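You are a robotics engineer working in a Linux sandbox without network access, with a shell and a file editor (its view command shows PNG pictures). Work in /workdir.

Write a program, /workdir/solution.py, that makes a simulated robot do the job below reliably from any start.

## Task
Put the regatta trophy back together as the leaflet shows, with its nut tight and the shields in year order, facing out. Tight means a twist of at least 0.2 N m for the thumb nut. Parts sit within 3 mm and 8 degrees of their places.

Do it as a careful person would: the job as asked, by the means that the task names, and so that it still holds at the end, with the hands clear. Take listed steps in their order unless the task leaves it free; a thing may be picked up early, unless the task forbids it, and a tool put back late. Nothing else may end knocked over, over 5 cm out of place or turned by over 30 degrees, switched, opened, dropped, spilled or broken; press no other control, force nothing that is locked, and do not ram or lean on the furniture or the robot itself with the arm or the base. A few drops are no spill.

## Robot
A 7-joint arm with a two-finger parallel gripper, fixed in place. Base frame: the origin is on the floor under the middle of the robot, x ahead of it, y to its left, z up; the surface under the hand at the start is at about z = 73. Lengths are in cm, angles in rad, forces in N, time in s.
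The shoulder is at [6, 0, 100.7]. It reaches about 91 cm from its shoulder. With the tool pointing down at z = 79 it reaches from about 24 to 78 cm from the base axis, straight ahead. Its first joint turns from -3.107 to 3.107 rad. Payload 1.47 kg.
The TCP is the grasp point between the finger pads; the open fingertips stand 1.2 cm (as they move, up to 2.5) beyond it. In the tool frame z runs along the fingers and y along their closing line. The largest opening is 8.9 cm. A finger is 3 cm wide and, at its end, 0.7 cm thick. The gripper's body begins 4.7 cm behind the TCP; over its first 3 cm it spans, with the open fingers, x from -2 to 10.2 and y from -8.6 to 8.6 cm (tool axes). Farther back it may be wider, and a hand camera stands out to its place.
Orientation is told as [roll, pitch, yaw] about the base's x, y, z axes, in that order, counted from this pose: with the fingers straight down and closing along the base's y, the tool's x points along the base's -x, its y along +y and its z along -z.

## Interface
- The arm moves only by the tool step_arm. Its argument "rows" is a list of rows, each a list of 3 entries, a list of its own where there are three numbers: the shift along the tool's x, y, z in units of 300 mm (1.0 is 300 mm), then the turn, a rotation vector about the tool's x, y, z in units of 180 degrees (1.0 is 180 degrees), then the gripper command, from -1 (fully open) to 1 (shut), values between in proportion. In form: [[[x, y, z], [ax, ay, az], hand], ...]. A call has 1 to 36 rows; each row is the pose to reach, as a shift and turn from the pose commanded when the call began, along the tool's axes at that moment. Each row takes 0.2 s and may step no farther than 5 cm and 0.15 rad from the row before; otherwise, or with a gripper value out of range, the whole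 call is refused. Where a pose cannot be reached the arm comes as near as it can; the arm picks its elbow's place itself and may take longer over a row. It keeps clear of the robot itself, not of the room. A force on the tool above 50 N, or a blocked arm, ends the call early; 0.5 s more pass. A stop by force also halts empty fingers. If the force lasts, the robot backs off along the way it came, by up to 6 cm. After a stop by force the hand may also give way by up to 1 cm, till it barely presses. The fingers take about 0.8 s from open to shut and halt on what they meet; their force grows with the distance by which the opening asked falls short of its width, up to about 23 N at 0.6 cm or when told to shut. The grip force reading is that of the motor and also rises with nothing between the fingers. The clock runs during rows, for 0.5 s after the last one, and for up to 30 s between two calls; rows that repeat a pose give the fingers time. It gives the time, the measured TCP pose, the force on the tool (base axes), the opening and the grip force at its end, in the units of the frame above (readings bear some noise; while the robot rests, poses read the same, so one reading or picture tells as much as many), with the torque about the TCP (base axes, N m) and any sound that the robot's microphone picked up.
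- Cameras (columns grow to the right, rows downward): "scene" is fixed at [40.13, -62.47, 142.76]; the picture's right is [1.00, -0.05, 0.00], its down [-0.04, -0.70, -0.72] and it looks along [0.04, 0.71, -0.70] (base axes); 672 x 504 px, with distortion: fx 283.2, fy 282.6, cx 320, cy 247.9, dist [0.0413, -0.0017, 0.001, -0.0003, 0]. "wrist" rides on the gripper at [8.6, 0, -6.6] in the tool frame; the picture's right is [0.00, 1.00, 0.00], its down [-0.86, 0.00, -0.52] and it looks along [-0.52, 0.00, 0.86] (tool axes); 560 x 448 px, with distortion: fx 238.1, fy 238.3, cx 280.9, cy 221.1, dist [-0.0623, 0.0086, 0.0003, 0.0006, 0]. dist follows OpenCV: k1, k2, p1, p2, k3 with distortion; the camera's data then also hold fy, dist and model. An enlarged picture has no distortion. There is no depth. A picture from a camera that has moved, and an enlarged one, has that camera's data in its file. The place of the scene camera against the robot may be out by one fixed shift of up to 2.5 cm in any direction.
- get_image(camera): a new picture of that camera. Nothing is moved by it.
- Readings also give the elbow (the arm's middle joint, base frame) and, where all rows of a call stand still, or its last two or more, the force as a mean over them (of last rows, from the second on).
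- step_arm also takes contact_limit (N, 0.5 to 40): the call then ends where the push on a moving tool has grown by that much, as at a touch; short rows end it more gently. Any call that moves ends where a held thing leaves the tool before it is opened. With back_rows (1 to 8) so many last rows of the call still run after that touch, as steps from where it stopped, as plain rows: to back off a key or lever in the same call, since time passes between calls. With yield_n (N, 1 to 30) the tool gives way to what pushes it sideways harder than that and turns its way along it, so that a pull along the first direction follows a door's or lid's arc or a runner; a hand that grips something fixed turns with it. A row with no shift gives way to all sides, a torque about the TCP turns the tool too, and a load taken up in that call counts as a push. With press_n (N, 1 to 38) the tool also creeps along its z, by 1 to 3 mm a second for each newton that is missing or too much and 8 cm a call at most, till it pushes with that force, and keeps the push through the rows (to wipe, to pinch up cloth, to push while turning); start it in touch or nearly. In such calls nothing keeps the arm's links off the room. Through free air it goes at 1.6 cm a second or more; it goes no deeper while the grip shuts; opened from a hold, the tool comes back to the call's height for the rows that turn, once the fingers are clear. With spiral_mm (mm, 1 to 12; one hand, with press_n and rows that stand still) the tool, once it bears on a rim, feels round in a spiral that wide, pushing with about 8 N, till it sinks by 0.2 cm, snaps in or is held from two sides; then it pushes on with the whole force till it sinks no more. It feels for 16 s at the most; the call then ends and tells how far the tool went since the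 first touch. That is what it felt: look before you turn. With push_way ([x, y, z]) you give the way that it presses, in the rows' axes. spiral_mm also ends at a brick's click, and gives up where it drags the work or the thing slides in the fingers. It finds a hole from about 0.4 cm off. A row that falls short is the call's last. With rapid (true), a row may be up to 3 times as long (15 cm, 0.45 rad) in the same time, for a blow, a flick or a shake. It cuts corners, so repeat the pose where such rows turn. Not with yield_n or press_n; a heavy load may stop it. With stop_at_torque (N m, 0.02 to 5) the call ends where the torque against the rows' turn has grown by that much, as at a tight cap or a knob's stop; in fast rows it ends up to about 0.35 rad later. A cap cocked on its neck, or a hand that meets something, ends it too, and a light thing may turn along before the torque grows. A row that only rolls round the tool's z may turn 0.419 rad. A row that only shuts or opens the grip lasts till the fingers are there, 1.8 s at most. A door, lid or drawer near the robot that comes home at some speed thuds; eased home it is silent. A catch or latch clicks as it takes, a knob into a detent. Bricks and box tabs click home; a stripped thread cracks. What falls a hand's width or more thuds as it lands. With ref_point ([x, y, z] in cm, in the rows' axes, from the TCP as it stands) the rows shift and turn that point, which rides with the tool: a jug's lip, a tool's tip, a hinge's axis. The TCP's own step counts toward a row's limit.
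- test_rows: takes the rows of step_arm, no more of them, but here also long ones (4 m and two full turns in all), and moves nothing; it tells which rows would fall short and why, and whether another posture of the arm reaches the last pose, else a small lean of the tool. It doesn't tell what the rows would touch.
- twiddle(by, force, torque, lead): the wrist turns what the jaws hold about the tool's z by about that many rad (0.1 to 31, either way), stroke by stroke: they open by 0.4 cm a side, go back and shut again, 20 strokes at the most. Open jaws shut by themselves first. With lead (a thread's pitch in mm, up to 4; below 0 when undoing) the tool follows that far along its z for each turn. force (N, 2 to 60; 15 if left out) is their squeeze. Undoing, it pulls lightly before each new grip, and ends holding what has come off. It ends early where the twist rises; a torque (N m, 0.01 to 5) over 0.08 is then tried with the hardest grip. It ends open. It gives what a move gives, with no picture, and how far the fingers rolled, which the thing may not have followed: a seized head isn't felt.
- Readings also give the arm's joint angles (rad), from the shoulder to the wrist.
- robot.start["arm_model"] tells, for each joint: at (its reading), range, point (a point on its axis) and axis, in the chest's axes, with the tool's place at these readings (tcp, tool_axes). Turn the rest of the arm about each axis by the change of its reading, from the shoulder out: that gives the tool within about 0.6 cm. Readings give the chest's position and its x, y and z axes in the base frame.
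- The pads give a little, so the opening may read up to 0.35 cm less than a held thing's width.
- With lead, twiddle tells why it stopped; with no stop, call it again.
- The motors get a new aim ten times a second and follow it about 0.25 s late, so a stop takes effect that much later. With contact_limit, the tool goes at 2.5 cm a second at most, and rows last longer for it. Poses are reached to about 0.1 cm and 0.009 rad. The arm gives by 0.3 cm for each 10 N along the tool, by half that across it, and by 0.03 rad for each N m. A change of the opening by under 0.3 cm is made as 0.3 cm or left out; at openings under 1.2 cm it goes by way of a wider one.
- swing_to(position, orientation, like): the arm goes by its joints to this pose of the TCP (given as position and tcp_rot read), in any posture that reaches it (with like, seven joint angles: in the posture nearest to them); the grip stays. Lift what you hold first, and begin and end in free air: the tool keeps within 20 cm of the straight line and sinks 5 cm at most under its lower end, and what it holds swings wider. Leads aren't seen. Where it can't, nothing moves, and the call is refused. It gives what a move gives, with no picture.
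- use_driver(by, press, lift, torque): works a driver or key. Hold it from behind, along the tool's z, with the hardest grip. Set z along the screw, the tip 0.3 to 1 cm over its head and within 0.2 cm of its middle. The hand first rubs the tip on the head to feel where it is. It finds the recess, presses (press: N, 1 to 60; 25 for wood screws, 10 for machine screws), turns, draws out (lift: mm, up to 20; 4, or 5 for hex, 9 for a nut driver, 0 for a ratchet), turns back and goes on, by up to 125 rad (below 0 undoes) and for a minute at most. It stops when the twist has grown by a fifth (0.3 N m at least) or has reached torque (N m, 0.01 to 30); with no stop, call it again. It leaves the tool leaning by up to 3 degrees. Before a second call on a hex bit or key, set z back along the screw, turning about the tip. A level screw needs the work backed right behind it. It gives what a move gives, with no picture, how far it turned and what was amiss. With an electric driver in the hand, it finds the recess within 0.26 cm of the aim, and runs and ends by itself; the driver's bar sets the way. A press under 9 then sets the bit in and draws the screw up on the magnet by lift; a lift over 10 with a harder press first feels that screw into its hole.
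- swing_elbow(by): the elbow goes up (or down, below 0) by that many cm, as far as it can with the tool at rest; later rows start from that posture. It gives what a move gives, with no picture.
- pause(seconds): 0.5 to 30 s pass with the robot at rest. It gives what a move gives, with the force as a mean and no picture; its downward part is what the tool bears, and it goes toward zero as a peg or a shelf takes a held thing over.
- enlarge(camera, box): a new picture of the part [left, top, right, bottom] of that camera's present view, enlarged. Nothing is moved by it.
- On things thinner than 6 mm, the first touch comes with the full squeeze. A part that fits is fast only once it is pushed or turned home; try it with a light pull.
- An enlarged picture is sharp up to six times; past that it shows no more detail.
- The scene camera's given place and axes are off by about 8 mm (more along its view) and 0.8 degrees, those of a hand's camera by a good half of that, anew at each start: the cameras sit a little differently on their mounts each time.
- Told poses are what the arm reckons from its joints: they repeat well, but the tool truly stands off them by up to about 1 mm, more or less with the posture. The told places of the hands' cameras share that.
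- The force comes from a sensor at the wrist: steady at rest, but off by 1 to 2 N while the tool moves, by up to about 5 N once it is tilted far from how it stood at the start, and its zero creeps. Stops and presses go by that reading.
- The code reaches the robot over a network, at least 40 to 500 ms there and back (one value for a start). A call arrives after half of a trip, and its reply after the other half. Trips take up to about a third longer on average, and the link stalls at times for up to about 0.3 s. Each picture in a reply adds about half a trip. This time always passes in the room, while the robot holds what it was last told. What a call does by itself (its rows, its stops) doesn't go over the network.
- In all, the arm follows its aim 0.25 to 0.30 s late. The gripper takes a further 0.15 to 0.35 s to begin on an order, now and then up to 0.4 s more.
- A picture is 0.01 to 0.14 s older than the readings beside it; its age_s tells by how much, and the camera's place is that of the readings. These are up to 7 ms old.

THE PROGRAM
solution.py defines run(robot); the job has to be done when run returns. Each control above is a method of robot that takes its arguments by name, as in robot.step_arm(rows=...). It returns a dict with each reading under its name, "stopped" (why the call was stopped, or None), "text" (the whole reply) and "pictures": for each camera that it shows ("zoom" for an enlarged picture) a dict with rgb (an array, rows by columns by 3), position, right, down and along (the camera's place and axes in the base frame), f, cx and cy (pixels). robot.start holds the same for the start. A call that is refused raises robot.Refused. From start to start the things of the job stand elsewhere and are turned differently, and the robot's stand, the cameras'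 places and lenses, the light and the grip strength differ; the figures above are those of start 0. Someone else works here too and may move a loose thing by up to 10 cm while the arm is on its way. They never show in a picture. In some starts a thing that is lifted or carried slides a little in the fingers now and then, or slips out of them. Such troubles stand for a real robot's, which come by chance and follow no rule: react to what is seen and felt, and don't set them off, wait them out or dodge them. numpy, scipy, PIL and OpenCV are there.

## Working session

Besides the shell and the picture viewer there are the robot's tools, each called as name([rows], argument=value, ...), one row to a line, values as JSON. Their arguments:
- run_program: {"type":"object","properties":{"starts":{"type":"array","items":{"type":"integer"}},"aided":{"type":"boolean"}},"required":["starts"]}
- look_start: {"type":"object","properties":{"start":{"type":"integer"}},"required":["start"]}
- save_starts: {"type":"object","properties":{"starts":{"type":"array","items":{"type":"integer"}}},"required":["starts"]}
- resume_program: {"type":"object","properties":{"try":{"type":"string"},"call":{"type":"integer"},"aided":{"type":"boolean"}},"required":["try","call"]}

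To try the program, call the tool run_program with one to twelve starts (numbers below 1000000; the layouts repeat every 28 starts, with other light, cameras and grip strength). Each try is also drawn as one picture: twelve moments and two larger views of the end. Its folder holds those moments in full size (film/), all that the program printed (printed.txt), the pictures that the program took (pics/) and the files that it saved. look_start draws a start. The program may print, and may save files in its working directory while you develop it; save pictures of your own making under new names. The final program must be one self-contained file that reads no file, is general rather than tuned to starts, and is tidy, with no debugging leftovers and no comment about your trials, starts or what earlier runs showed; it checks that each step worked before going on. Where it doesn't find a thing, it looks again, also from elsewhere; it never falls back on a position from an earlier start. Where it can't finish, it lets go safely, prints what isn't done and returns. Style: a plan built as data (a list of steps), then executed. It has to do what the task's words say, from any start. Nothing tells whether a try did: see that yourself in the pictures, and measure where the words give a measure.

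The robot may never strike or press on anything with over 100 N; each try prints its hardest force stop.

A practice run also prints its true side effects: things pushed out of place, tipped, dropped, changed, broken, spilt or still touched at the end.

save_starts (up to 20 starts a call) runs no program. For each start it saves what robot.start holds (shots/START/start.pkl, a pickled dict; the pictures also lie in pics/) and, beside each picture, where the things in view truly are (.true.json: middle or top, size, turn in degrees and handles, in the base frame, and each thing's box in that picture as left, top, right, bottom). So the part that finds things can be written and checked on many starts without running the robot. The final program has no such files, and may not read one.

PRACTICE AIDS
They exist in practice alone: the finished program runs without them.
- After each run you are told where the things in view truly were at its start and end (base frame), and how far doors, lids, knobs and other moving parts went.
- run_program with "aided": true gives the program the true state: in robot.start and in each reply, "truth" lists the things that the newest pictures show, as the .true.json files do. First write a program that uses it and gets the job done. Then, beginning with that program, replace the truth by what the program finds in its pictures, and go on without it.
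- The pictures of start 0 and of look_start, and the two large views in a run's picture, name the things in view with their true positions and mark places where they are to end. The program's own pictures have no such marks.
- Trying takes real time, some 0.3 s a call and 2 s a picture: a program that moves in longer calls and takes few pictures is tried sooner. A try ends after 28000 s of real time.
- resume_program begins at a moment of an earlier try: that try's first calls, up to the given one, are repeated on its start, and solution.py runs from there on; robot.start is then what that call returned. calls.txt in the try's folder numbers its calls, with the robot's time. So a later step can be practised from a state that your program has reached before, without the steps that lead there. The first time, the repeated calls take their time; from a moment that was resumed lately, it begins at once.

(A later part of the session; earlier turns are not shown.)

```bash
cd /workdir && cat src/e_view.py src/c_shape.py; cat lib.py dev_log.py build.sh ed.py
```

```text
# ---------------------------------------------------------------- pictures

EDGE = 0.03  # the slope of log brightness, per pixel, that half counts as an edge


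class View(Frame):
    """A picture and its camera.  `mount` is how the camera truly sits against its told pose."""

    def __init__(self, picture, mount, hand=(), things=()):
        told = np.eye(4)
        axes = np.array([picture["right"], picture["down"], picture["along"]]).T
        told[:3, :3], told[:3, 3] = Rotation.from_matrix(axes).as_matrix(), picture["position"]
        super().__init__(told)
        self.mount, self.hand, self.things = mount, hand, things
        self.rgb = np.ascontiguousarray(picture["rgb"])
        self.tone = cv2.GaussianBlur(np.log(self.rgb.astype(np.float32) + 25), (0, 0), 0.8)
        self.size = np.array(self.rgb.shape[1::-1])
        self.focal = np.array([picture["f"], picture.get("fy", picture["f"])])
        self.centre = np.array([picture["cx"], picture["cy"]])
        self.dist = picture.get("dist")

    @property
    def camera(self):
        return self.local @ self.mount.local

    @property
    def eye(self):
        return self.camera[:3, 3]

    def project(self, points, camera=None):
        q = apply(inverse(self.camera if camera is None else camera), points)
        flat = q[..., :2] / np.maximum(q[..., 2:], 0.3 * np.abs(q[..., :2]).max(-1, keepdims=True) + 1e-6)
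        if self.dist is not None:
            r2 = (flat ** 2).sum(-1, keepdims=True)
            flat = flat * (1 + self.dist[0] * r2 + self.dist[1] * r2 ** 2)
        return flat * self.focal + self.centre

    def shows(self, points, own=None):
        """Which of these points are in the picture with nothing known before them."""
        pixels = self.project(points)
        free = ((pixels >= 3) & (pixels <= self.size - 4)).all(1)
        screens = [(shape, T, -0.05 if own and own.held else 0.12) for shape, T in self.hand]
        screens += [(thing.shape, thing.pose, -0.02) for thing in self.things if thing is not own]
        for shape, T, margin in screens:
            back = inverse(T)
            free[free] = ~shape.hides(apply(back, points[free]), apply(back, self.eye), margin)
        return free

    def open_part(self, skipped):
        """A mask of the picture without the hand and the known things, but for those skipped."""
        mask = np.ones(self.rgb.shape[:2], np.float32)
        screens = list(self.hand) + [(thing.shape, thing.pose) for thing in self.things if thing not in skipped]
        for shape, T in screens:
            for corners in shape.corners:
                rim = cv2.convexHull(self.project(apply(T, corners)).round().astype(np.int32))
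                cv2.fillConvexPoly(mask, rim, 0.0)
        return cv2.erode(mask, np.ones((5, 5)), borderValue=0)

    def pixel_size(self, point):
        return float(np.linalg.norm(point - self.eye) / self.focal[0])

    @staticmethod
    def read(image, pixels):
        pixels = pixels.astype(np.float32)
        return cv2.remap(image, pixels[..., 0], pixels[..., 1], cv2.INTER_LINEAR,
                         borderMode=cv2.BORDER_REPLICATE)

    def tones(self, thing, points):
        """The log colours at those of a thing's points that show."""
        points = apply(thing.pose, points)
        points = points[self.shows(points)]
        if not len(points):
            return np.zeros((0, 3))
        return np.log(self.read(self.rgb, self.project(points)[None])[0] + 5.0)

    def hue(self, thing, points):
        """The hue at a thing's points; None if too few show."""
        tones = self.tones(thing, points)
        return np.median(tones[:, ::2] - tones[:, 1:2], axis=0) if len(tones) > len(points) / 3 else None

    def face(self, shield):
        """Of the shield's side that shows: how strongly it is lettered, its sign along y, and its hue; or None."""
        sight = unit(apply(inverse(shield.pose), self.eye) - shield.shape.middle)
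        side = np.sign(sight[1])
        rows = np.array([[(x, 0.2 * side, z) for x in np.linspace(-1.1, 1.1, 31)] for z in np.arange(1.1, 3, 0.15)])
        hue, lines = self.hue(shield, np.vstack(rows[:3])), [self.tones(shield, row) for row in rows[2:]]
        ripples = sorted(detrend(line[:, :2].mean(1)).std() for line in lines if len(line) > 24)
        return (ripples[-3], side, hue) if abs(sight[1]) > 0.2 and len(ripples) > 7 and hue is not None else None

    def outline(self, thing):
        """The thing's edge points that show, their weights, pixels and normals in the picture."""
        shape, T = thing.shape, thing.pose
        index = shape.seen_from(apply(inverse(T), self.eye))
        index = index[self.shows(apply(T, shape.points[index]), thing)]
        points = apply(T, shape.points[index])
        pixels = self.project(points)
        along = self.project(points + 0.01 * shape.along[index] @ T[:3, :3].T) - pixels
        length = np.minimum(np.linalg.norm(along, axis=1) * shape.lengths[index] / 0.01, 8.0)
        return points, length / 4, pixels, unit(along)[:, ::-1] * (1, -1)

    def edges_near(self, pixels, normals, reach):
        """For each pixel, how far along its normal the likeliest edge lies, and how clear it is."""
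        offsets = np.arange(-int(2 * reach) - 2, int(2 * reach) + 2.1, 0.5)
        sideways = normals[:, ::-1] * (1, -1)
        line = pixels[:, None] + offsets[None, :, None] * normals[:, None]
        profile = sum(self.read(self.tone, line + s * sideways[:, None]) for s in (-2, 0, 2)) / 3
        slope = np.linalg.norm(profile[:, 4:] - profile[:, :-4], axis=2) / 2
        offsets = offsets[3:-3]
        before, here, after = slope[:, :-2], slope[:, 1:-1], slope[:, 2:]
        strength = here ** 2 / (here ** 2 + EDGE ** 2)
        merit = ((here >= before) & (here > after)) * strength * here ** 0.25 \
            * np.exp(-0.5 * (offsets / reach) ** 2)
        rows, best = np.arange(len(pixels)), merit.argmax(1)
        a, b, c = before[rows, best], here[rows, best], after[rows, best]
        fine = 0.25 * (a - c) / np.minimum(a - 2 * b + c, -1e-9)
        return offsets[best] + np.clip(fine, -0.25, 0.25), strength[rows, best] * (merit[rows, best] > 0)

    def support(self, thing, across=False):
        """The share of the thing's visible edges that the picture bears out; or of those that run across it."""
        points, weight, pixels, normals = self.outline(thing)
        if len(points) < 6:
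            return 0.0
        if across:
            weight = weight * normals[:, 1] ** 4
        reach = max(1.2, 0.05 / self.pixel_size(points.mean(0)))
        offset, clear = self.edges_near(pixels, normals, reach)
        return float((weight * clear * np.exp(-0.5 * (offset / reach) ** 2)).sum() / (weight.sum() + 0.1))


def support(views, things):
    """The mean support for these things, by how much of them each view shows."""
    pairs = [(view.support(thing), view.outline(thing)[1].sum() ** 0.5) for view in views for thing in things]
    shares, weights = np.array(pairs).reshape(-1, 2).T
    return float(shares @ weights / (weights.sum() + 0.3))


def fit(sights, slack, reaches=(0.4, 0.25, 0.15, 0.08, 0.05, 0.05)):
    """Moves frames so that the things' edges fall on the edges in the pictures.

    sights lists (view, thing) pairs.  slack gives, for each frame that may move, how far it is
    likely to be from its home along and about its three axes.
    """
    frames = list(slack)
    stiffness = np.concatenate([1 / np.square(slack[frame]) for frame in frames])
    for distance in reaches:
        strays = [inverse(frame.home) @ frame.local for frame in frames]
        normal = np.diag(stiffness)
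        pull = -stiffness * np.concatenate([np.r_[D[:3, 3], turn_of(D)] for D in strays])
        for view, thing in sights:
            points, weight, pixels, normals = view.outline(thing)
            if len(points) < 4:
                continue
            reach = max(1.5, distance / view.pixel_size(points.mean(0)))
            offset, clear = view.edges_near(pixels, normals, reach)
            weight = weight * clear / (1 + (offset / reach) ** 2) ** 2 / (4 + reach ** 2 / 4)
            slope = np.stack([((view.project(points + nudge) - pixels) * normals).sum(1)
                              for nudge in 1e-3 * np.eye(3)], axis=1) / 1e-3
            movers = [(frame, frame.pose, 1) for frame in thing.chain]
            movers += [(view, view.local, -1), (view.mount, view.camera, -1)]
            J = np.zeros((len(points), len(stiffness)))
            for frame, T, sign in movers:
                if frame in slack:
                    axes, k = T[:3, :3] @ strays[frames.index(frame)][:3, :3].T, 6 * frames.index(frame)
                    J[:, k:k + 6] = sign * np.c_[slope @ axes, np.cross(points - T[:3, 3], slope) @ axes]
            normal += J.T @ (J * weight[:, None])
            pull += J.T @ (weight * offset)
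        for frame, D, step in zip(frames, strays, np.linalg.solve(normal, pull).reshape(-1, 6)):
            frame.local = frame.home @ pose(D[:3, 3] + step[:3], step[3:]) @ pose(turn=turn_of(D))


def scan(views, group, ground, span, spins, count, floor=None):
    """The likeliest places on level ground for a group of things, by their edges as seen from above.

    The things have to be put as if they stood on the origin.  `ground` is the pose of the middle
    of the area to search, `span` its half length and half width, and `floor` the thing whose top it
    is, if any.  Gives ground poses.
    """
    above, rows = 1000.0 * UP, []
    for thing in group:
        shape, T = thing.shape, thing.pose
        index = shape.seen_from(apply(inverse(T), above))
        rows.append(np.c_[apply(T, shape.points[index]), shape.along[index] @ T[:2, :3].T, shape.lengths[index]])
    rows = np.vstack(rows)
    rows = rows[rows[:, 2] > -0.1]
    length = np.cumsum(rows[:, 5] * np.hypot(rows[:, 3], rows[:, 4]))
    rows = rows[np.searchsorted(length, (np.arange(100) + 0.5) * length[-1] / 100)]
    spots, ways = rows[:, 0] + 1j * rows[:, 1], np.angle(rows[:, 3] + 1j * rows[:, 4])
    radius = np.abs(spots).max()
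    cell = float(np.clip(radius / 30, 0.2, 0.6))
    levels = np.round(rows[:, 2] / cell / 2) * cell * 2
    border = int(radius / cell) + 2
    across, down = (np.array(span) / cell).astype(int)
    x, y = np.meshgrid(np.arange(-across - border, across + border + 1), np.arange(-down - border, down + border + 1))
    plane = apply(ground, cell * np.stack([x, y, 0 * x], axis=-1))

    sums = {level: np.zeros(x.shape, np.complex64) for level in set(levels)}
    counts = {level: np.full(x.shape, 0.3, np.float32) for level in set(levels)}
    for view in views:
        blur = 0.4 * cell / view.pixel_size(np.r_[view.eye[:2], TABLE])
        picture = np.dstack([cv2.GaussianBlur(view.tone, (0, 0), blur), view.open_part(group + [floor])])
        for level in sums:
            flat_view = view.read(picture, view.project(plane + level * UP))
            slopes = [cv2.Sobel(flat_view[..., :3], -1, i, 1 - i, scale=0.125) for i in (1, 0)]
            doubled = ((slopes[0] + 1j * slopes[1]) ** 2).sum(2)
            sums[level] += flat_view[..., 3] * doubled / (np.abs(doubled) + (2 * EDGE) ** 2)
            counts[level] += flat_view[..., 3]
    fields = {level: sums[level] / counts[level] for level in sums}

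    peaks = []
    for yaw in np.linspace(0, 2 * np.pi, int(4 * radius / cell) if spins else 1, endpoint=False):
        score = np.zeros((2 * down + 1, 2 * across + 1), np.float32)
        for spot, way, level in zip(spots * np.exp(1j * yaw) / cell, ways + yaw, levels):
            i, j = border + round(spot.imag), border + round(spot.real)
            score -= (fields[level][i:i + 2 * down + 1, j:j + 2 * across + 1] * complex(np.exp(-2j * way))).real
        i, j = np.nonzero(score == cv2.dilate(score, np.ones((7, 7))))
        peaks += [(score[i[k], j[k]], upright(cell * (j[k] - across), cell * (i[k] - down), 0, yaw))
                  for k in np.argsort(-score[i, j])[:count]]
    places = []
    for _, T in sorted(peaks, key=lambda peak: -peak[0]):
        if all(shift > 6 * cell or turn > 0.4 for shift, turn in (gap_between(T, other) for other in places)):
            places.append(T)
        if len(places) == count:
            break
    return [ground @ T for T in places]


# ---------------------------------------------------------------- shapes

def box(x, y, z):
    """Corners of a box; each argument is a range, or half of a width about zero."""
    x, y, z = [r if np.ndim(r) else (-r, r) for r in (x, y, z)]
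    return np.array([(a, b, c) for a in x for b in y for c in z], float)


def circle(radius, z, count=48):
    a = (np.arange(count) + 0.5) * 2 * np.pi / count
    return np.c_[radius * np.cos(a), radius * np.sin(a), np.full(count, z)]


def turned(*profile, count=48):
    """A solid of revolution about z through these (radius, height) pairs."""
    return np.vstack([circle(radius, z, count) for radius, z in profile])


def plate(outline, half_thickness):
    """A plate in the x-z plane."""
    return np.array([(x, y, z) for x, z in outline for y in (-half_thickness, half_thickness)], float)


def oblong(x, y, half_x, half_y, z):
    return np.array([(x + a * half_x, y + b * half_y, z) for a, b in ((-1, -1), (1, -1), (1, 1), (-1, 1))])


class Shape:
    """Convex solids and closed lines drawn on them, with points along all their edges."""

    def __init__(self, solids, marks=(), spacing=0.25):
        self.corners = [np.array(points, float) for points in solids]
        self.planes, edges = [], []
        for points in self.corners:
            hull = ConvexHull(points)
            self.planes.append(np.unique(hull.equations.round(5), axis=0))
            normals = hull.equations[:, :3]
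            for i, (face, beside) in enumerate(zip(hull.simplices, hull.neighbors)):
                for k, j in enumerate(beside):
                    bend = normals[i] @ normals[j]
                    if j > i and bend < 0.9998:
                        a, b = points[np.delete(face, k)]
                        edges.append((a, b, normals[i], normals[j], bend < 0.93))
        for loop, normal in marks:
            edges += [(a, b, normal, normal, True) for a, b in zip(loop, np.roll(loop, -1, axis=0))]
        rows = []
        for a, b, first, second, sharp in edges:
            length = np.linalg.norm(b - a)
            count = max(1, round(length / spacing))
            rows += [np.r_[a + (b - a) * (k + 0.5) / count, (b - a) / length, first, second, sharp,
                           length / count] for k in range(count)]
        rows = np.array(rows)
        self.points, self.along, self.first, self.second = np.split(rows[:, :12], 4, axis=1)
        self.sharp, self.lengths = rows[:, 12] > 0, rows[:, 13]
        self.vertices = np.vstack(self.corners)
        self.middle = (self.vertices.min(0) + self.vertices.max(0)) / 2
        self.radius = np.linalg.norm(self.vertices - self.middle, axis=1).max()

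    def hides(self, points, eye, margin=-0.02):
        """Which of these points lie behind the shape as seen from the eye (shape's frame)."""
        hidden = np.zeros(len(points), bool)
        aside = np.linalg.norm(np.cross(unit(points - eye), self.middle - eye), axis=1)
        near = np.flatnonzero(aside < self.radius + margin)
        for planes in self.planes if len(near) else ():
            start = points[near] @ planes[:, :3].T + planes[:, 3] - margin
            rate = (eye - points[near]) @ planes[:, :3].T
            rate[np.abs(rate) < 1e-9] = 1e-9
            enter = np.where(rate < 0, -start / rate, 0.0).max(axis=1)
            leave = np.where(rate > 0, -start / rate, 1.0).min(axis=1)
            hidden[near] |= np.maximum(enter, 0.0) < np.minimum(leave, 1.0)
        return hidden

    def seen_from(self, eye):
        """Indices of the edge points that show from the eye (shape's frame)."""
        sight = unit(eye - self.points)
        a, b = (sight * self.first).sum(1), (sight * self.second).sum(1)
        index = np.flatnonzero(np.where(self.sharp, np.maximum(a, b) > 0.02, a * b < 0))
        return index[~self.hides(self.points[index], eye)]

    def distance(self, points, most):
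        """About how near these points (shape's frame) come to the shape, if nearer than `most`."""
        for corners, planes in zip(self.corners, self.planes):
            near = points[((points > corners.min(0) - most) & (points < corners.max(0) + most)).all(1)]
            if len(near):
                most = min(most, (near @ planes[:, :3].T + planes[:, 3]).max(axis=1).min())
        return float(most)


def underside(shape, T):
    """The height of the lowest point of a shape at this pose."""
    return float(apply(T, shape.vertices)[:, 2].min())


def distance_between(first, A, second, B, most):
    """About how near two shapes at these poses come to each other, if nearer than `most`."""
    D = inverse(A) @ B
    if np.linalg.norm(apply(D, second.middle) - first.middle) > first.radius + second.radius + most:
        return most
    most = first.distance(apply(D, second.points), most)
    return second.distance(apply(inverse(D), first.points), most)


import glob, pickle, os, time, json, sys
for f in sorted(glob.glob('/workdir/src/[a-z]_*.py')):
    if 'h_job' in f and os.environ.get('NOJOB'): continue
    exec(compile(open(f).read(),f,'exec'))
from montage import montage
np.set_printoptions(precision=3,suppress=True,linewidth=170)
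def load(f): return pickle.load(open(f,'rb'))
def draw(v,things,scale=1.0,gamma=0.75):
    im=((v.rgb[...,::-1]/255.)**gamma*255).astype(np.uint8)
    im=cv2.resize(im,None,fx=scale,fy=scale,interpolation=cv2.INTER_CUBIC)
    for t in things:
        pts,w,px,n=v.outline(t)
        if not len(px): continue
        r=max(1.2,0.05/v.pixel_size(pts.mean(0)))
        off,cl=v.edges_near(px,n,r)
        for p,o,c in zip(px,off,cl):
            q=(p+0.5)*scale-0.5
            cv2.circle(im,(int(round(q[0]*16)),int(round(q[1]*16))),10,(0,255,0) if abs(o)<r and c>0.4 else (255,0,255),-1,cv2.LINE_AA,4)
    return im
class FakeRobot:
    class Refused(Exception): pass
    def __init__(s,start): s.start=load(f'/workdir/shots/{start%28}/start.pkl'); s.start.setdefault('stopped',None)
NAMES={'plinth':'trophy plinth','round tier':'round tier','bell foot':'bell foot','column':'column','sea disc':'sea disc','thumb nut':'thumb nut','hull':'boat hull'}
def truth_of(s):
    tr={}
    for f in glob.glob(f'/workdir/shots/{s%28}/pics/*.true.json'):
        cur={}
        for t in json.load(open(f))['things']: cur.setdefault(t['name'],[]).append(t)
        for n,v in cur.items():
            if len(v)>=len(tr.get(n,[])): tr[n]=v
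    for f in glob.glob(f'/workdir/runs/015_start*/truth.pkl'):
        if int(f.split('_start')[1].split('/')[0])%28==s%28:
            for n,v in load(f).items(): tr.setdefault(n,v)
    T=lambda n:upright(*tr[n][0]['centre'][:2],TABLE,np.radians(tr[n][0]['yaw']))
    out={k:T(n) for k,n in NAMES.items() if n in tr}
    if 'hull' in out: out['hull']=out['hull']@upright(0.73)
    out['block']=T('rudder')@upright(-0.14,3.05); ys=tr['year shield']
    out['strip']=T('shield strip') if 'shield strip' in tr else upright(*np.mean([y['centre'][:2] for y in ys],0),TABLE,np.radians(ys[0]['yaw']))
    if 'leaflet' in tr: out['leaflet']=T('leaflet')
    elif os.path.exists(f'/workdir/runs/014_start{s%28}/true.pkl'): out['leaflet']=load(f'/workdir/runs/014_start{s%28}/true.pkl')['leaflet']
    return out,tr
def sweeps(s,mount,things=(),key='pic'):
    ds=[load(f'/workdir/runs/015_start{s}/sweep{k}.pkl') for k in range(7)]
    return [View(d[key],mount,[(fingers(d['width']),d['hand'])],things) for d in ds]
SW=[122,123,135,113,120,127,131,114,124,139,125]
def restore(f):
    """job and views from a logged moment"""
    d=load(f); s=int(f.split('_start')[1].split('/')[0]); job=Job(FakeRobot(s)); job.eye.mount.put(d['mount']); job.arm.hand.put(d['hand']); job.arm.width=d['width']; job.arm.angles=d['angles']
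    job.hold.put(d['hold'][0],job.arm.hand); job.hold.local=d['hold'][1]; job.arm.load_width=d['load_width']; job.scout.calibrated=True; job.grip=d.get('grip') and Grip(*d['grip']); job.eye.on_tool=d.get('on_tool',job.eye.on_tool)
    for n,(home,local,par) in d['things'].items():
        t=job.things[n]; t.put(home,None if par is None else job.hold if par=='hold' else job.things[par]); t.local=local
        if par=='hold': job.arm.load=t
    job.arm.things[:]=[job.things[n] for n in d['known']]
    job.arm.bounds[1:]=[Thing('furniture',k,parent=job.things['leaflet']) for k in (FURNITURE,CLUTTER)]
    views=[View(p,job.eye.mount,[(fingers(w),h)],job.arm.things) for p,h,w,_ in d['views']]
    for v,x in zip(views,d['views']): v.truth=x[3]
    return job,views
def moment(run,s,n): return restore(glob.glob(f'/workdir/runs/{run:03d}_start{s}/{n:03d}_*.pkl')[0])


# ---- development hooks
import pickle, time, traceback
DEV = {"n": 0, "truth": {}, "calls": 0}
np.set_printoptions(precision=3, suppress=True, linewidth=170)
def draw(v, things, gamma=0.75):
    im = ((v.rgb[..., ::-1] / 255.) ** gamma * 255).astype(np.uint8).copy()
    for t in things:
        pts, w, px, n = v.outline(t)
        if not len(px): continue
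        r = max(1.2, 0.05 / v.pixel_size(pts.mean(0)))
        off, cl = v.edges_near(px, n, r)
        for p, o, c in zip(px, off, cl):
            cv2.circle(im, (int(round(p[0] * 16)), int(round(p[1] * 16))), 10, (0, 255, 0) if abs(o) < r and c > 0.4 else (255, 0, 255), -1, cv2.LINE_AA, 4)
    return im
def state():
    job = DEV["job"]
    return dict(call=DEV["calls"], mount=job.eye.mount.local, hand=job.arm.hand.pose, width=job.arm.width, hold=(job.hold.home, job.hold.local),
                on_tool=job.eye.on_tool, grip=job.grip and tuple(job.grip), known=[t.name for t in job.arm.things], angles=job.arm.angles, load_width=job.arm.load_width, tight=job.tight,
                things={t.name: (t.home, t.local, getattr(t.parent, "name", None if t.parent is None else "hold")) for t in job.things.values()})
def log(word, views, things, extra=""):
    DEV["n"] += 1
    name = f"{DEV['n']:03d}_{word}_{things[0].name.split()[0]}"
    t = things[0]; ims = []
    for v in views:
        im = draw(v, things); cv2.putText(im, name, (4, 14), 0, 0.5, (0, 255, 255), 1); ims.append(cv2.resize(im, (560, 448)))
    if ims: cv2.imwrite(name + ".jpg", np.hstack(ims[:3]))
    offs = [np.array(x["centre"]) - t.middle for v in views[-1:] for x in v.truth or [] if t.name.split()[-1] in x["name"] or t.name in x["name"]]
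    if offs: extra += f" true-off {min(offs, key=np.linalg.norm).round(1)}"
    print(" ", name, "c", DEV["calls"], [round(support(views, [x]), 2) for x in things[:1] + things[:1][0].chain[1:][-1:] if isinstance(x, Thing)], extra)
    pickle.dump(dict(state(), views=[(v.pic, v.told_hand, v.width, v.truth) for v in views]), open(name + ".pkl", "wb"))
def delta(f):
    D = inverse(f.home) @ f.local; return f"{D[:3,3].round(2)} {np.degrees(turn_of(D)).round(1)}"
class Spy:
    def __init__(s, r): s.r = r; s.start = r.start; s.Refused = r.Refused; s.take(r.start)
    def take(s, rep):
        cur = {}
        for t in rep.get("truth") or []: cur.setdefault(t["name"], []).append(t)
        for n, ts in cur.items():
            old = DEV["truth"].get(n); held = DEV.get("job") and DEV["job"].arm.load
            if old and n != "year shield" and np.linalg.norm(np.subtract(old[0]["centre"], ts[0]["centre"])) > 0.45 and not (held and (held.name.split()[-1] in n or held.name in n)):
                print("   MOVED", n, old[0]["centre"], ts[0]["centre"], old[0]["yaw"], ts[0]["yaw"], ts[0]["tilt"], "call", DEV["calls"])
        DEV["truth"].update(cur); DEV["last_truth"] = rep.get("truth")
        if rep.get("pictures"): DEV["pic"] = list(rep["pictures"].values())[0]
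    def __getattr__(s, name):
        def call(**kw):
            try: rep = getattr(s.r, name)(**kw)
            except s.Refused as e: print("   REFUSED", name, str(e)[:150]); raise
            finally: DEV["calls"] += 1
            s.take(rep)
            if rep["stopped"] or name == "twiddle" or "press_n" in kw or "heard" in rep["text"]:
                print("   ", name, "c", DEV["calls"], rep["position"], rep["ft_force"], "w", rep["width"], "spiral" * ("press_n" in kw), (rep["stopped"] or "")[:70], [l for l in rep["text"].split("\n") if l.startswith("heard")] or "")
            return rep
        return call
def wrap_method(cls, name, after=None, before=None):
    f = getattr(cls, name)
    def g(self, *a, **k):
        if before: before(self, *a, **k)
        try: out = f(self, *a, **k)
        except (Trouble, Defeat) as e:
            if after: after(self, e, *a, **k)
            raise
        if after: after(self, out, *a, **k)
        return out
    setattr(cls, name, g)
def on_look(eye, v, *a, **k):
    if isinstance(v, View): DEV["view"] = v; v.pic, v.told_hand, v.width, v.truth = DEV["pic"], eye.arm.hand.pose, eye.arm.width, DEV["last_truth"]
wrap_method(Eye, "look", on_look)
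wrap_method(Scout, "confirm", lambda s, out, views, thing, *a, **k: log("MISS" if out else "conf", views, [thing] + [t for t in s.group(thing.chain[-1]) if t is not thing], delta(thing) if thing.parent else ""))
wrap_method(Job, "refit_load", lambda j, out: log("held", [DEV["view"]], [j.arm.load], delta(j.hold) + f" w{j.arm.reading['width']}" + (f" home {j.hold.home[:3,3].round(2)} {np.degrees(turn_of(j.hold.home)).round(1)}" if gap_between(j.hold.home, np.eye(4))[0] > 0.25 or gap_between(j.hold.home, np.eye(4))[1] > 0.04 else "")))
def on_rank(s, out, views, thing, places):
    keep = thing.home, thing.local, thing.parent; thing.put(*out[0][1:])
    vs = sorted(views, key=lambda v: -v.outline(thing)[1].sum())
    log("rank", vs, s.group(thing), str([(round(m, 2), *Frame(T, p).pose[:3, 3].round(1).tolist(), round(T[2, 2], 1), p and p.name) for m, T, p in out[:3]]).replace("np.float64", ""))
    thing.home, thing.local, thing.parent = keep
wrap_method(Scout, "rank", on_rank)
wrap_method(Scout, "single_out", lambda s, out, thing, *a: print("  single_out", thing.name, out, thing.pose[:3, 3].round(1), thing.pose[2, :3].round(2)))
wrap_method(Scout, "calibrate", lambda s, out: print("  calibrated", out, delta(s.eye.mount), "c", DEV["calls"]))
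def before_read(s, views, shields):
    for sh in shields: print("   face", sh.local[:3, 3].round(1), [f and (round(float(f[0]), 2), int(f[1]), f[2].round(2).tolist()) for f in (v.face(sh) for v in views)])
plain_read = Scout.read_shields
Scout.read_shields = lambda s, views, shields: (before_read(s, views, shields), plain_read(views, shields))[1]
wrap_method(Eye, "centre", lambda e, out: print("   centre", e.on_tool[:3, 3].round(2), "bias", e.arm.bias[:3, 3].round(2)))
wrap_method(Job, "sound", lambda j, out, *a: print("   sounded", j.hold.local[:3, 3].round(2)))
wrap_method(Job, "drag", lambda j, out, part: print("  drag", part.name, out))
def lean(T): return round(float(np.degrees(np.arccos(min(1, -T[2, 2])))) * (1 if T[2, 0] > -0.01 else -1))
wrap_method(Job, "choose_grip", lambda j, out, step: isinstance(out, tuple) and out[0] and print("  grip w", out[0].width, "lean", lean(out[1].tool), "cost", round(out[1].cost, 2), "rise", out[1].rise, out[1].angles.round(1)))
wrap_method(Job, "choose_spot", lambda j, out, step, skip: isinstance(out, tuple) and print("  spot", out[0].base and out[0].base.name, out[0].seat[:3, 3].round(1), round(out[0].seat[2, 2], 1), "short", out[0].short, "lean", lean(out[1].tool), "cost", round(out[1].cost, 2), "rise", out[1].rise, out[1].angles.round(1)))
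wrap_method(Job, "insert", lambda j, out, spot: j.arm.load and print("   inserted", j.offset(spot).round(2), j.arm.reading["ft_force"]))
wrap_method(Job, "mount", before=lambda j, step: j.done(step) or print(step.part, "c", DEV["calls"], "t", j.arm.reading["clock"], "cpu", round(time.process_time())))
wrap_method(Job, "__init__", lambda j, out, robot: DEV.update(job=j))
clean_run = run
def front_view(job):
    plinth = job.things["plinth"]
    if plinth in job.arm.things and any(job.eye.visit(apply(plinth.pose, (0, -4.5, 5)), d, yaw_of(plinth.pose) + 1.57, (-0.2, -0.4, 0)) for d in (26, 32, 38)):
        v = job.eye.look(np.vstack([s.corners for s in job.scout.shields]), 2.0); job.scout.confirm([v], plinth); before_read(job.scout, [v], job.scout.shields)
        cv2.imwrite("front.png", v.rgb[..., ::-1])
def run(robot):
    try:
        clean_run(Spy(robot))
        if "front" in DEVOPT: front_view(DEV["job"])
    except Exception: traceback.print_exc(file=__import__("sys").stdout)
    print("END c", DEV["calls"], "t", DEV["job"].arm.reading["clock"], "cpu", round(time.process_time())); print(" " * 3000)
DEVOPT = {"front"}
#!/bin/bash
cd /workdir; cat src/[a-z]_*.py "$@" > solution.py; python -m py_compile solution.py && wc -l solution.py
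def sub(f,a,b):
    s=open(f).read(); assert s.count(a)==1,(f,a,s.count(a)); open(f,'w').write(s.replace(a,b))
```

```bash
cd /workdir && cp -r src old/src_run019 && grep -n "^jib" runs/019_start11/printed.txt | head -3; awk '/^jib/{f=1} f' runs/019_start11/printed.txt | cut -c1-220 | head -50
```

```text
190:jib c 439 t 928.0 cpu 108
210:jib c 476 t 1055.6 cpu 113
jib c 439 t 928.0 cpu 108
  grip w 0.3 lean 15 cost 0.28 rise 4.5 [-0.4  0.4  0.   1.7 -0.3  0.9  1.1]
   centre [ 8.67  0.02 -6.75] bias [0.04 0.03 0.04]
  106_conf_jib c 446 [0.88, 0.87] [ 0.04  0.03 -0.01] [-0.1  0.1 -0. ] true-off [ 0.  -0.1 -0. ]
  107_conf_jib c 449 [0.93, 0.88] [ 0.03  0.08 -0.02] [ 0.2  0.1 -0.1] true-off [-0.  -0.1 -0. ]
  108_held_jib c 452 [0.85] [ 0.    0.01 -0.  ] [ 0.2 -0.1 -0.1] w0.28 true-off [ 0.  -0.  -0.1]
  spot hull [-6.   0.   2.6] 1.0 short 0.0 lean 15 cost 0.3 rise 13.5 [ 0.3  0.1  0.   1.5 -0.2  1.6  1.9]
  109_conf_plinth c 459 [0.81]  true-off [ 0.1  0.  -0.1]
  110_held_jib c 462 [0.73] [0. 0. 0.] [0. 0. 0.] w0.28 home [-0.42  0.    1.71] [-0.2  0.1 -0.4] true-off [ 0.1 -0.3  1.3]
  111_conf_plinth c 463 [0.8]  true-off [ 0.1  0.  -0.1]
    step_arm c 467 [55.47, 9.87, 98.87] [-0.7, -0.3, 0.4] w 0.28  stopped in row 30: the force on the tool changed by as much as was ask 
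   sounded [-0.08  0.    0.47]
    step_arm c 470 [54.85, 9.92, 98.88] [-1.3, 0.2, 0.5] w 0.28  stopped in row 16: the force on the tool changed by as much as was ask 
    step_arm c 471 [54.95, 9.69, 98.6] [-1.4, -0.5, 5.9] w 0.28 spiral  
    step_arm c 472 [54.96, 9.72, 98.59] [-1.3, -0.3, 0.5] w 0.28  stopped in row 4: the force on the tool changed by as much as was aske 
    step_arm c 473 [54.92, 9.48, 98.35] [-1.4, 0.7, 5.6] w 0.32 spiral  
    step_arm c 474 [54.93, 9.4, 98.32] [-1.2, -0.7, 0.8] w 0.32  stopped in row 4: the force on the tool changed by as much as was aske 
    step_arm c 475 [54.53, 8.88, 97.73] [0.7, -1.5, 6.1] w 0.32 spiral  
   inserted [ 1.   -0.13  1.05] [0.7, -1.5, 6.1]
the jib does not go in; trying again
jib c 476 t 1055.6 cpu 113
  spot hull [-6.   0.   2.6] 1.0 short 0.0 lean 15 cost 0.3 rise 13.5 [ 0.3  0.1  0.   1.5 -0.3  1.6  1.9]
  112_conf_plinth c 479 [0.78]  true-off [ 0.   0.  -0.1]
  113_held_jib c 482 [0.61] [0. 0. 0.] [0. 0. 0.] w0.28 home [-0.18  0.01  0.47] [-0.2 -8.2 -0.7] true-off [0.1 0.5 1.2]
  114_conf_plinth c 483 [0.78]  true-off [ 0.   0.  -0.1]
    step_arm c 487 [55.54, 9.83, 98.01] [-1.1, -0.5, 0.7] w 0.28  stopped in row 28: the force on the tool changed by as much as was ask 
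   sounded [ 0.16  0.01 -0.32]
    step_arm c 490 [54.89, 9.83, 98.01] [-1.5, -0.3, 0.4] w 0.28  stopped in row 15: the force on the tool changed by as much as was ask 
    step_arm c 491 [55.02, 10.1, 97.76] [-2.1, -2.1, 6.6] w 0.28 spiral  
    step_arm c 492 [54.98, 10.1, 97.74] [-1.3, -0.6, -0.1] w 0.32  stopped in row 4: the force on the tool changed by as much as was aske 
    step_arm c 493 [55.17, 10.08, 97.17] [-2.2, -0.8, 8.1] w 0.32 spiral  
    step_arm c 494 [55.22, 9.99, 96.99] [-1.8, -0.4, 0.0] w 0.32  stopped in row 4: the force on the tool changed by as much as was aske 
    step_arm c 495 [55.11, 10.34, 94.62] [-1.3, 0.0, 0.7] w 0.28 spiral stopped in row 3: it sank and bears again, or is held from two sides;  
   inserted [-0.86  0.73 -1.17] [-1.3, 0.0, 0.7]
   MOVED jib sail [55.2, 13.3, 90.6] [57.8, 3.7, 78.6] -87.0 9.0 90 call 496
    step_arm c 496 [55.11, 10.35, 94.62] [-1.3, -0.1, 0.1] w 1.59   ['heard: thud']
  115_MISS_jib c 498 [0.37, 0.78] [0. 0. 0.] [0. 0. 0.] true-off [  3.1  -7.3 -11.5]
  116_MISS_jib c 505 [0.25, 0.78] [0. 0. 0.] [0. 0. 0.] true-off [  3.1  -7.3 -11.5]
the jib is not where it was; trying again
  117_rank_jib c 516 [0.39] [(0.47, 39.5, -12.9, 75.6, (-0.0), None), (0.43, 59.8, 13.3, 76.9, (-0.0), None), (0.4, 39.8, -2.6, 75.6, (-0.0), None)] true-off [18.4 12.5  3.2]
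  118_rank_jib c 526 [0.26] [(0.26, 39.4, -12.9, 75.6, (-0.0), None), (0.11, 37.9, -12.7, 75.6, (-0.0), None)] true-off [18.4 12.5  3.2]
  single_out jib False [ 39.4 -12.9  75.6] [ 0.06 -1.   -0.04]
  119_rank_jib c 549 [0.57] [(0.57, 84.4, -11.9, 73.5, (-0.0), None), (0.56, 50.1, 15.4, 76.9, (-0.0), None), (0.55, 58.5, 55.8, 73.6, (-0.0), None)] true-off [-22.7  14.5   5.3]
  120_rank_jib c 555 [0.28] [(0.28, 84.2, -11.6, 73.5, (-0.0), None), (0.14, 82.3, -14.0, 73.5, (-0.0), None)] true-off [-22.5  14.3   5.3]
  121_rank_jib c 564 [0.27] [(0.34, 50.1, 15.3, 76.9, (-0.0), None), (0.29, 55.4, 14.1, 76.9, (-0.0), None), (0.18, 58.2, 15.5, 76.9, (-0.0), None)] true-off [ 6.7 -7.6  2. ]
  122_rank_jib c 572 [0.26] [(0.38, 58.6, 56.2, 73.6, (-0.0), None)] true-off [ -4.7 -53.6   5.2]
  single_out jib False [58.6 56.2 73.5] [-0.06 -0.99 -0.1 ]
  123_rank_jib c 595 [0.58] [(0.58, 54.9, -36.1, 73.6, (-0.0), None), (0.55, 49.4, -7.9, 76.9, (-0.0), None), (0.55, 49.5, -5.4, 76.9, (-0.0), None)] true-off [ 6.8 40.9  5.2]
   MOVED beer bottle [41.5, -57.1, 80.9] [50.3, -57.1, 80.9] -68.0 -79.0 0 call 600
  124_rank_jib c 603 [0.19] [(0.29, 55.2, -36.4, 73.6, (-0.0), None), (0.22, 54.6, -32.7, 77.9, (-0.0), None), (0.22, 52.0, -37.0, 73.6, (-0.0), None)] true-off [ 6.5 41.1  5.2]
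```

```bash
cd /workdir && awk '/^blue shield/{f=1} f' runs/019_start21/printed.txt | cut -c1-220 | head -45; cat t24.py t25.py t22.py t30.py
```

```text
blue shield c 65 t 132.7 cpu 40
  grip w 0.4 lean 35 cost 0.65 rise 4.5 [ 0.4  0.1  0.   2.4 -1.1  0.6  2. ]
   centre [ 8.73 -0.   -6.76] bias [-0.03  0.04 -0.04]
  014_conf_blue c 73 [0.9, 0.82] [ 0.01  0.   -0.  ] [-0.  -0.  -0.1] true-off [ 0.1 -0.  -0. ]
  015_conf_blue c 76 [0.91, 0.8] [-0. -0. -0.] [ 0.4 -0.  -0.4] true-off [ 0.1 -0.  -0. ]
  016_held_blue c 79 [0.82] [-0.01 -0.01 -0.01] [ 0.  -0.1  0.1] w0.4 true-off [ 0.2 -0.1 -1.9]
  spot plinth [ 0.  -4.5  3.4] 1.0 short 0.0 lean 35 cost 0.87 rise 6.0 [ 0.8  0.7  0.   1.4  0.7  1.2 -2. ]
  017_conf_plinth c 85 [0.85]  true-off [ 0.1 -0.  -0.1]
  018_held_blue c 88 [0.89] [0. 0. 0.] [0. 0. 0.] w0.4 home [-1.06 -0.01  1.53] [-0.   0.1  0.1] true-off [ 0.  0. -0.]
  019_conf_plinth c 89 [0.92]  true-off [ 0.1 -0.  -0.1]
    step_arm c 92 [41.47, 50.15, 83.33] [2.5, 2.0, 0.8] w 0.4  stopped in row 27: the force on the tool changed by as much as was ask 
   sounded [-1.08 -0.01  1.57]
    step_arm c 95 [41.87, 50.86, 83.45] [2.4, 2.3, 1.0] w 0.4  stopped in row 16: the force on the tool changed by as much as was ask 
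    step_arm c 96 [41.74, 51.15, 83.39] [1.9, 1.9, 6.1] w 0.4 spiral  
    step_arm c 97 [41.74, 51.44, 83.38] [2.1, 2.7, 2.4] w 0.0  stopped in row 5: the force on the tool changed by as much as was aske 
the blue shield has slipped out of the fingers; trying again
  020_rank_blue c 108 [0.63] [(0.63, 51.0, 31.3, 77.6, (-0.0), None), (0.63, 51.0, 31.3, 77.6, (-0.0), None), (0.58, 41.3, 51.0, 77.1, (1.0), 'plinth')] true-off [ -8.3 -12.3  -1.6]
  021_rank_blue c 118 [0.27] [(0.27, 51.1, 31.3, 77.6, (-0.0), None), (0.27, 51.1, 31.3, 77.6, (-0.0), None), (0.11, 51.4, 31.4, 77.6, (-0.0), None)] true-off [ -8.4 -12.3  -1.6]
  022_rank_blue c 130 [0.28] [(0.28, 51.1, 31.4, 77.6, (-0.0), None), (0.27, 51.1, 31.4, 77.6, (-0.0), None), (0.11, 49.9, 29.6, 77.6, (-0.0), None)] true-off [ -8.5 -12.3  -1.6]
  023_rank_blue c 140 [0.52, 0.72] [(0.57, 41.3, 50.9, 77.3, (1.0), 'plinth'), (0.56, 41.3, 50.9, 76.9, (1.0), 'plinth')] true-off [ 0.4  0.9 -0.1]
  single_out blue shield False [41.2 51.  77.3] [ 0.04 -0.    1.  ]
  024_rank_blue c 163 [0.68] [(0.68, 70.4, 14.6, 73.2, (-0.0), None), (0.68, 70.4, 14.6, 73.2, (-0.0), None), (0.67, 8.4, 87.6, 73.3, (-0.0), None)] true-off [-21.9  -0.3   2.8]
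  025_rank_blue c 172 [0.3] [(0.31, 70.3, 14.6, 73.2, (-0.0), None), (0.31, 70.3, 14.6, 73.2, (-0.0), None), (0.3, 71.9, 16.2, 73.2, (-0.0), None)] true-off [-21.8  -0.3   2.8]
  026_rank_blue c 182 [0.31] [(0.33, 71.9, 16.1, 73.2, (-0.0), None), (0.32, 72.0, 16.2, 73.2, (-0.0), None), (0.29, 70.3, 14.6, 73.2, (-0.0), None)] true-off [-23.4  -1.8   2.8]
  027_rank_blue c 194 [0.33] [(0.32, 8.2, 87.6, 73.3, (-0.0), None)] true-off [ 34.1 -34.9   4.9]
  single_out blue shield False [ 8.1 87.4 73.3] [0.   1.   0.05]
  028_rank_blue c 218 [0.65] [(0.65, 72.9, 17.5, 73.2, (-0.0), None), (0.64, 100.6, 41.6, 73.2, (-0.0), None), (0.64, 100.6, 41.6, 73.2, (-0.0), None)] true-off [-24.3  -3.1   2.8]
  029_rank_blue c 227 [0.4] [(0.4, 73.0, 17.3, 73.2, (-0.0), None)] true-off [-24.4  -2.9   2.8]
  030_rank_blue c 227 [0.0] [(0.0, 100.6, 41.6, 73.2, (-0.0), None), (0.0, 100.6, 41.6, 73.2, (-0.0), None), (0.0, 97.1, 41.9, 73.2, (-0.0), None)]
  031_rank_blue c 227 [0.0] [(0.0, 100.6, 41.6, 73.2, (-0.0), None), (0.0, 100.6, 41.6, 73.2, (-0.0), None), (0.0, 97.1, 41.9, 73.2, (-0.0), None)]
  single_out blue shield False [100.6  41.6  73.2] [-0.  1. -0.]
  032_rank_blue c 228 [0.0, 0.0] [(0.05, 52.0, 11.4, 75.0, (1.0), 'strip'), (0.05, 41.4, 51.0, 76.5, (1.0), 'plinth'), (0.05, 41.4, 51.0, 77.1, (1.0), 'plinth')]
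  single_out blue shield False [41.4 51.  77.1] [-0.  0.  1.]
Stopping: the blue shield is nowhere to be seen.
Not done: blue shield, white shield, red shield, yellow shield, green shield, round tier, bell foot, column, sea disc, hull, thumb nut, rudder, mainsail, jib.
  033_conf_plinth c 235 [0.78]  true-off [ 0.1  0.  -0.1]
   face [-5.6  0.   2. ] [(0.02, 1, [0.56, -1.82])]
   face [11.2  0.   2. ] [(0.02, 1, [0.61, -2.01])]
   face [41.3 51.9 77.7] [(0.26, -1, [0.5, -0.94])]
   face [0. 0. 2.] [(0.02, 1, [0.55, -1.82])]
   face [5.6 0.  2. ] [(0.02, 1, [0.54, -1.79])]
END c 235 t 461.9 cpu 69
                                                                                                                                                                                                                            
from lib import *
rows=[]
for d in sorted(glob.glob('runs/018_start*'))[int(sys.argv[1])::2]:
    for f in sorted(glob.glob(d+'/*_held_*.pkl')):
        job,vs=restore(f); p=job.arm.load; v=vs[0]
        if not p or job.grip.width>=THIN: continue
        hold,hand=job.hold,job.arm.hand
        offs=[np.array(x["centre"]) - p.middle for x in v.truth or [] if p.name.split()[-1] in x["name"] or p.name in x["name"]]
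        if not offs: continue
        off=min(offs,key=np.linalg.norm)
        down=-hand.pose[2,:3]*(1,0,1); base=pose(-off[2]*down*(abs(off[2])>0.25))@hold.local
        top=p.corners[:,2].max()+off[2]-underside(fingers(job.arm.width),hand.pose)
        S=np.arange(-24,41)*0.15; out=[]
        for sl in S:
            if sl>top+0.1: out.append((0,0)); continue
            hold.put(pose(sl*down)@base,hand); fit([(v,p)],{hold:job.grip.slack},FINE[1:]); out.append((v.support(p,True),v.support(p)))
        rows.append((f,p.name,np.array(out)))
pickle.dump(rows,open(f'tmp/land{sys.argv[1]}.pkl','wb'))
from lib import *
rows=load('tmp/land0.pkl')+load('tmp/land1.pkl')
for name,rule in {'old':lambda a,t:(a,max(a[0]+0.25,0.7)),'a.25':lambda a,t:(a,a[0]+0.25),'sum.3':lambda a,t:(a+t,a[0]+t[0]+0.3),'sum.35':lambda a,t:(a+t,a[0]+t[0]+0.35),'sum.4':lambda a,t:(a+t,a[0]+t[0]+0.4),'sum.25':lambda a,t:(a+t,a[0]+t[0]+0.25),'2t.4':lambda a,t:(a+2*t,a[0]+2*t[0]+0.4),'2t.3':lambda a,t:(a+2*t,a[0]+2*t[0]+0.3)}.items():
    print(name)
    for kind,ks in (('shield',(0,3,5,8)),('rudder',(0,3,5,8)),('mainsail',(0,3,5,8,12,19)),('jib',(0,3,5,8,12))):
        out=[]
        for k in ks:
            errs=[]
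            for f,n,L in rows:
                if kind in n:
                    sc,th=rule(L[24-k:,0],L[24-k:,1]); i=sc.argmax() if sc.max()>th else 0; errs.append((i-k)*0.15)
            errs=np.array(errs); out.append(f'{k*0.15:.2f}: ok{(abs(errs)<0.35).sum()} under{(errs<-0.35).sum()} over{(errs>0.35).sum()}')
        print('   ',kind,' | '.join(out))
from lib import *
# slide search on logged in-hand views
for d in sorted(glob.glob('runs/018_start*'))[int(sys.argv[1])::2]:
    out=[]
    for f in sorted(glob.glob(d+'/*_held_*.pkl')):
        job,vs=restore(f); p=job.arm.load; v=vs[0]
        if not p: continue
        job.eye.look=lambda *a: v
        old=job.hold.local.copy(); job.hold.local=job.hold.home; t0=time.time()
        job.refit_load(); dt=time.time()-t0
        offs=[np.array(x["centre"]) - p.middle for x in v.truth or [] if p.name.split()[-1] in x["name"] or p.name in x["name"]]
        off=min(offs,key=np.linalg.norm) if offs else np.zeros(3)
        if np.linalg.norm(off)>0.35 or gap_between(old,job.hold.local)[0]>0.15 or dt>2: print(f[5:],'moved',round(gap_between(old,job.hold.local)[0],2),'true-off',off.round(2),'dt',round(dt,1),flush=True)
from t9 import *
job,vs=moment(19,20,68); arm=job.arm; part,hold=arm.cargo(); step=MOUNTS['bell foot']; base=job.things['plinth']
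print('tier',job.things['round tier'].local[:3,3], 'fingers under', underside(fingers(arm.width),inverse(hold)))
for sp in spins(part)[::2]: print(why(arm,base.pose@step.seat@sp@inverse(hold),opening(arm.width),part))
ims=[]
for s,n in ((20,66),(20,67),(20,68)):
    job,vs=moment(19,s,n); p=job.things['bell foot']; v=vs[-1]; px=v.project(p.middle).astype(int); im=draw(v,[p],2.0); raw=draw(v,[],2.0); x,y=np.clip(px*2,220,(900,676)); ims+=[im[y-220:y+220,x-220:x+220]]
    ims+=[raw[y-220:y+220,x-220:x+220]]
montage(ims[::2]+ims[1::2],3,'tmp/m.png')
```

```bash
cd /workdir && ls runs | sed 's/_start.*//' | uniq -c | tail -5; grep -h -o "held_[a-z]* .*home.*" runs/01[6-9]_start*/printed.txt | sed 's/c [0-9]* //' | awk '{print}' | cut -c1-170 | uniq | head -50; grep -n "slipped" runs/01[6-9]_start*/printed.txt | cut -c1-150
```

```text
     11 015
      6 016
      6 017
     12 018
     12 019
held_round [0.86] [0. 0. 0.] [0. 0. 0.] w5.35 home [-0.37 -0.1  -0.04] [0.5 8.  0.4] true-off [-0.1 -0.1 -0.2]
held_round [0.84] [-0.05 -0.01  0.01] [0.1 0.3 0.2] w5.35 home [-0.37 -0.1  -0.04] [0.5 8.  0.4] true-off [-0.1 -0.  -0.2]
held_mainsail [0.67] [0. 0. 0.] [0. 0. 0.] w0.28 home [ 0.02 -0.13 -0.15] [ 0.3 11.1  0.2] true-off [-0.4  0.3 -0.3]
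held_mainsail [0.79] [0. 0. 0.] [0. 0. 0.] w0.28 home [ 0.21 -0.11  0.51] [ 0.8 -1.1  0.8] true-off [ 0.1 -0.3  0.6]
held_mainsail [0.73] [ 0.01 -0.03 -0.02] [0.  0.1 0.2] w0.28 home [ 0.21 -0.11  0.51] [ 0.8 -1.1  0.8] true-off [-0.  -0.1  0.7]
held_yellow [0.86] [0. 0. 0.] [0. 0. 0.] w0.39 home [-0.05  0.17 -0.07] [ 0.6 -0.8 -2.3] true-off [ 0.1 -0.1 -0.1]
held_yellow [0.79] [-0.05 -0.07 -0.03] [ 0.3 -0.1 -0.4] w0.39 home [-0.05  0.17 -0.07] [ 0.6 -0.8 -2.3] true-off [-0.1  0.2 -0.1]
held_yellow [0.79] [-0.08 -0.08 -0.06] [-0.1 -0.1 -0.1] w0.39 home [-0.05  0.17 -0.07] [ 0.6 -0.8 -2.3] true-off [-0.   0.3 -0.1]
held_green [0.89] [0. 0. 0.] [0. 0. 0.] w0.39 home [ 0.04  0.13 -0.11] [ 0.4  1.  -2.8] true-off [ 0.1  0.  -0.1]
held_green [0.8] [-0.06 -0.05 -0.04] [ 0.2 -0.2 -0. ] w0.39 home [ 0.04  0.13 -0.11] [ 0.4  1.  -2.8] true-off [-0.   0.1 -0.1]
held_green [0.82] [-0.04 -0.03 -0.03] [-0.3 -0.1  0.1] w0.39 home [ 0.04  0.13 -0.11] [ 0.4  1.  -2.8] true-off [-0.1  0.1 -0.1]
held_mainsail [0.72] [0. 0. 0.] [0. 0. 0.] w0.52 home [0.15 0.11 0.26] [-0.  -1.   0.6] true-off [ 0.2 -0.   0.2]
held_mainsail [0.78] [0. 0. 0.] [0. 0. 0.] w0.52 home [0.12 0.03 0.28] [-0.6 -0.6  0.3] true-off [0.  0.2 0.2]
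held_mainsail [0.76] [ 0.01  0.01 -0.01] [-0.2 -0.2 -0.2] w0.52 home [0.12 0.03 0.28] [-0.6 -0.6  0.3] true-off [0.1 0.2 0.1]
held_jib [0.75] [0. 0. 0.] [0. 0. 0.] w0.29 home [-0.51  0.    0.45] [-0.1 -5.  -1.1] true-off [ 0.3 -0.2  0.6]
held_jib [0.85] [-0.04 -0.   -0.02] [ 0.1 -0.1  1.4] w0.29 home [-0.51  0.    0.45] [-0.1 -5.  -1.1] true-off [0.1 0.3 0.7]
held_jib [0.73] [-0.02  0.05 -0.03] [-0.1 -0.   1.5] w0.29 home [-0.51  0.    0.45] [-0.1 -5.  -1.1] true-off [0.1 0.3 0.7]
held_white [0.81] [0. 0. 0.] [0. 0. 0.] w0.39 home [ 0.02 -0.    0.68] [ -0.1 -10.9  -0.1] true-off [-0.2  0.3  0.1]
held_white [0.79] [ 0.02 -0.02  0.03] [-0.1  0.4 -0. ] w0.39 home [ 0.02 -0.    0.68] [ -0.1 -10.9  -0.1] true-off [-0.2  0.2  0.2]
held_white [0.74] [0.02 0.06 0.02] [ 0.   0.1 -0.5] w0.39 home [ 0.02 -0.    0.68] [ -0.1 -10.9  -0.1] true-off [ 0.3 -0.2 -0.2]
held_white [0.83] [0.05 0.12 0.02] [ 0.2 -0.  -1.1] w0.39 home [ 0.02 -0.    0.68] [ -0.1 -10.9  -0.1] true-off [ 0.3 -0.2 -0.2]
held_white [0.88] [-0.13  0.09 -0.01] [ 0.5  0.5 -1.3] w0.39 home [ 0.17  0.   -0.01] [ 0.  -2.5  0. ] true-off [ 0.1 -0.1 -0.1]
held_white [0.79] [-0.03 -0.02  0.  ] [-0.   0.  -0.4] w0.39 home [ 0.17  0.   -0.01] [ 0.  -2.5  0. ] true-off [-0.   0.  -0.1]
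held_white [0.78] [-0.07 -0.03 -0.02] [-0.3  0.3 -0.2] w0.39 home [ 0.17  0.   -0.01] [ 0.  -2.5  0. ] true-off [ 0.   0.1 -0.1]
held_red [0.88] [0. 0. 0.] [0. 0. 0.] w0.4 home [0.08 0.01 0.36] [-0.  -0.2 -0.3] true-off [-0.1 -0.  -0.1]
held_rudder [0.82] [-0.02 -0.    0.04] [-0.2 -0.1 -0. ] w0.99 home [-0.02  0.   -0.04] [ 0.  -2.5  0. ] true-off [ 0.3 -0.  -0.1]
held_rudder [0.84] [-0.1  -0.01  0.06] [-0.1  0.3 -0. ] w0.99 home [-0.02  0.   -0.04] [ 0.  -2.5  0. ] true-off [ 0.2 -0.1 -0. ]
held_rudder [0.85] [0. 0. 0.] [0. 0. 0.] w1.01 home [-0.3   0.01  0.58] [0.  1.4 0.1] true-off [ 0.2 -0.1  0.1]
held_jib [0.85] [0. 0. 0.] [0. 0. 0.] w0.29 home [-0.27 -0.01  1.48] [ 0.  -0.2 -0.1] true-off [ 0.  -0.1 -0.3]
held_jib [0.85] [ 0.04 -0.01  0.03] [-0.2  0.2 -0.1] w0.29 home [-0.27 -0.01  1.48] [ 0.  -0.2 -0.1] true-off [ 0.1  0.  -0.2]
held_jib [0.73] [0. 0. 0.] [0. 0. 0.] w0.28 home [-0.42  0.    1.71] [-0.2  0.1 -0.4] true-off [ 0.1 -0.3  1.3]
held_jib [0.61] [0. 0. 0.] [0. 0. 0.] w0.28 home [-0.18  0.01  0.47] [-0.2 -8.2 -0.7] true-off [0.1 0.5 1.2]
held_rudder [0.81] [0. 0. 0.] [0. 0. 0.] w0.99 home [-0.02  0.    0.39] [-0.  -0.  -0.2] true-off [ 0.2  0.  -0.2]
held_yellow [0.86] [0. 0. 0.] [0. 0. 0.] w0.4 home [0.07 0.   0.3 ] [0.2 0.3 0.1] true-off [ 0.1 -0.1 -0.1]
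held_yellow [0.82] [-0.01  0.    0.02] [ 0.1  0.3 -0.3] w0.4 home [0.07 0.   0.3 ] [0.2 0.3 0.1] true-off [ 0.1  0.  -0. ]
held_blue [0.89] [0. 0. 0.] [0. 0. 0.] w0.4 home [-1.06 -0.01  1.53] [-0.   0.1  0.1] true-off [ 0.  0. -0.]
held_jib [0.81] [0. 0. 0.] [0. 0. 0.] w0.28 home [0.   0.01 2.34] [ 0.1 -0.   0.3] true-off [ 0.   0.2 -0.1]
held_jib [0.82] [-0.01  0.01  0.01] [ 0.1 -0.2  0.1] w0.28 home [0.   0.01 2.34] [ 0.1 -0.   0.3] true-off [-0.   0.1 -0. ]
runs/017_start13/printed.txt:28:the blue shield has slipped out of the fingers; trying again
runs/017_start9/printed.txt:173:the thumb nut has slipped out of the fingers; trying again
runs/018_start1/printed.txt:50:the red shield has slipped out of the fingers; trying again
runs/018_start1/printed.txt:121:the bell foot has slipped out of the fingers; trying again
runs/018_start14/printed.txt:105:the bell foot has slipped out of the fingers; trying again
runs/018_start2/printed.txt:112:the bell foot has slipped out of the fingers; trying again
runs/018_start8/printed.txt:136:the bell foot has slipped out of the fingers; trying again
runs/019_start20/printed.txt:58:the red shield has slipped out of the fingers; trying again
runs/019_start21/printed.txt:41:the blue shield has slipped out of the fingers; trying again
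```

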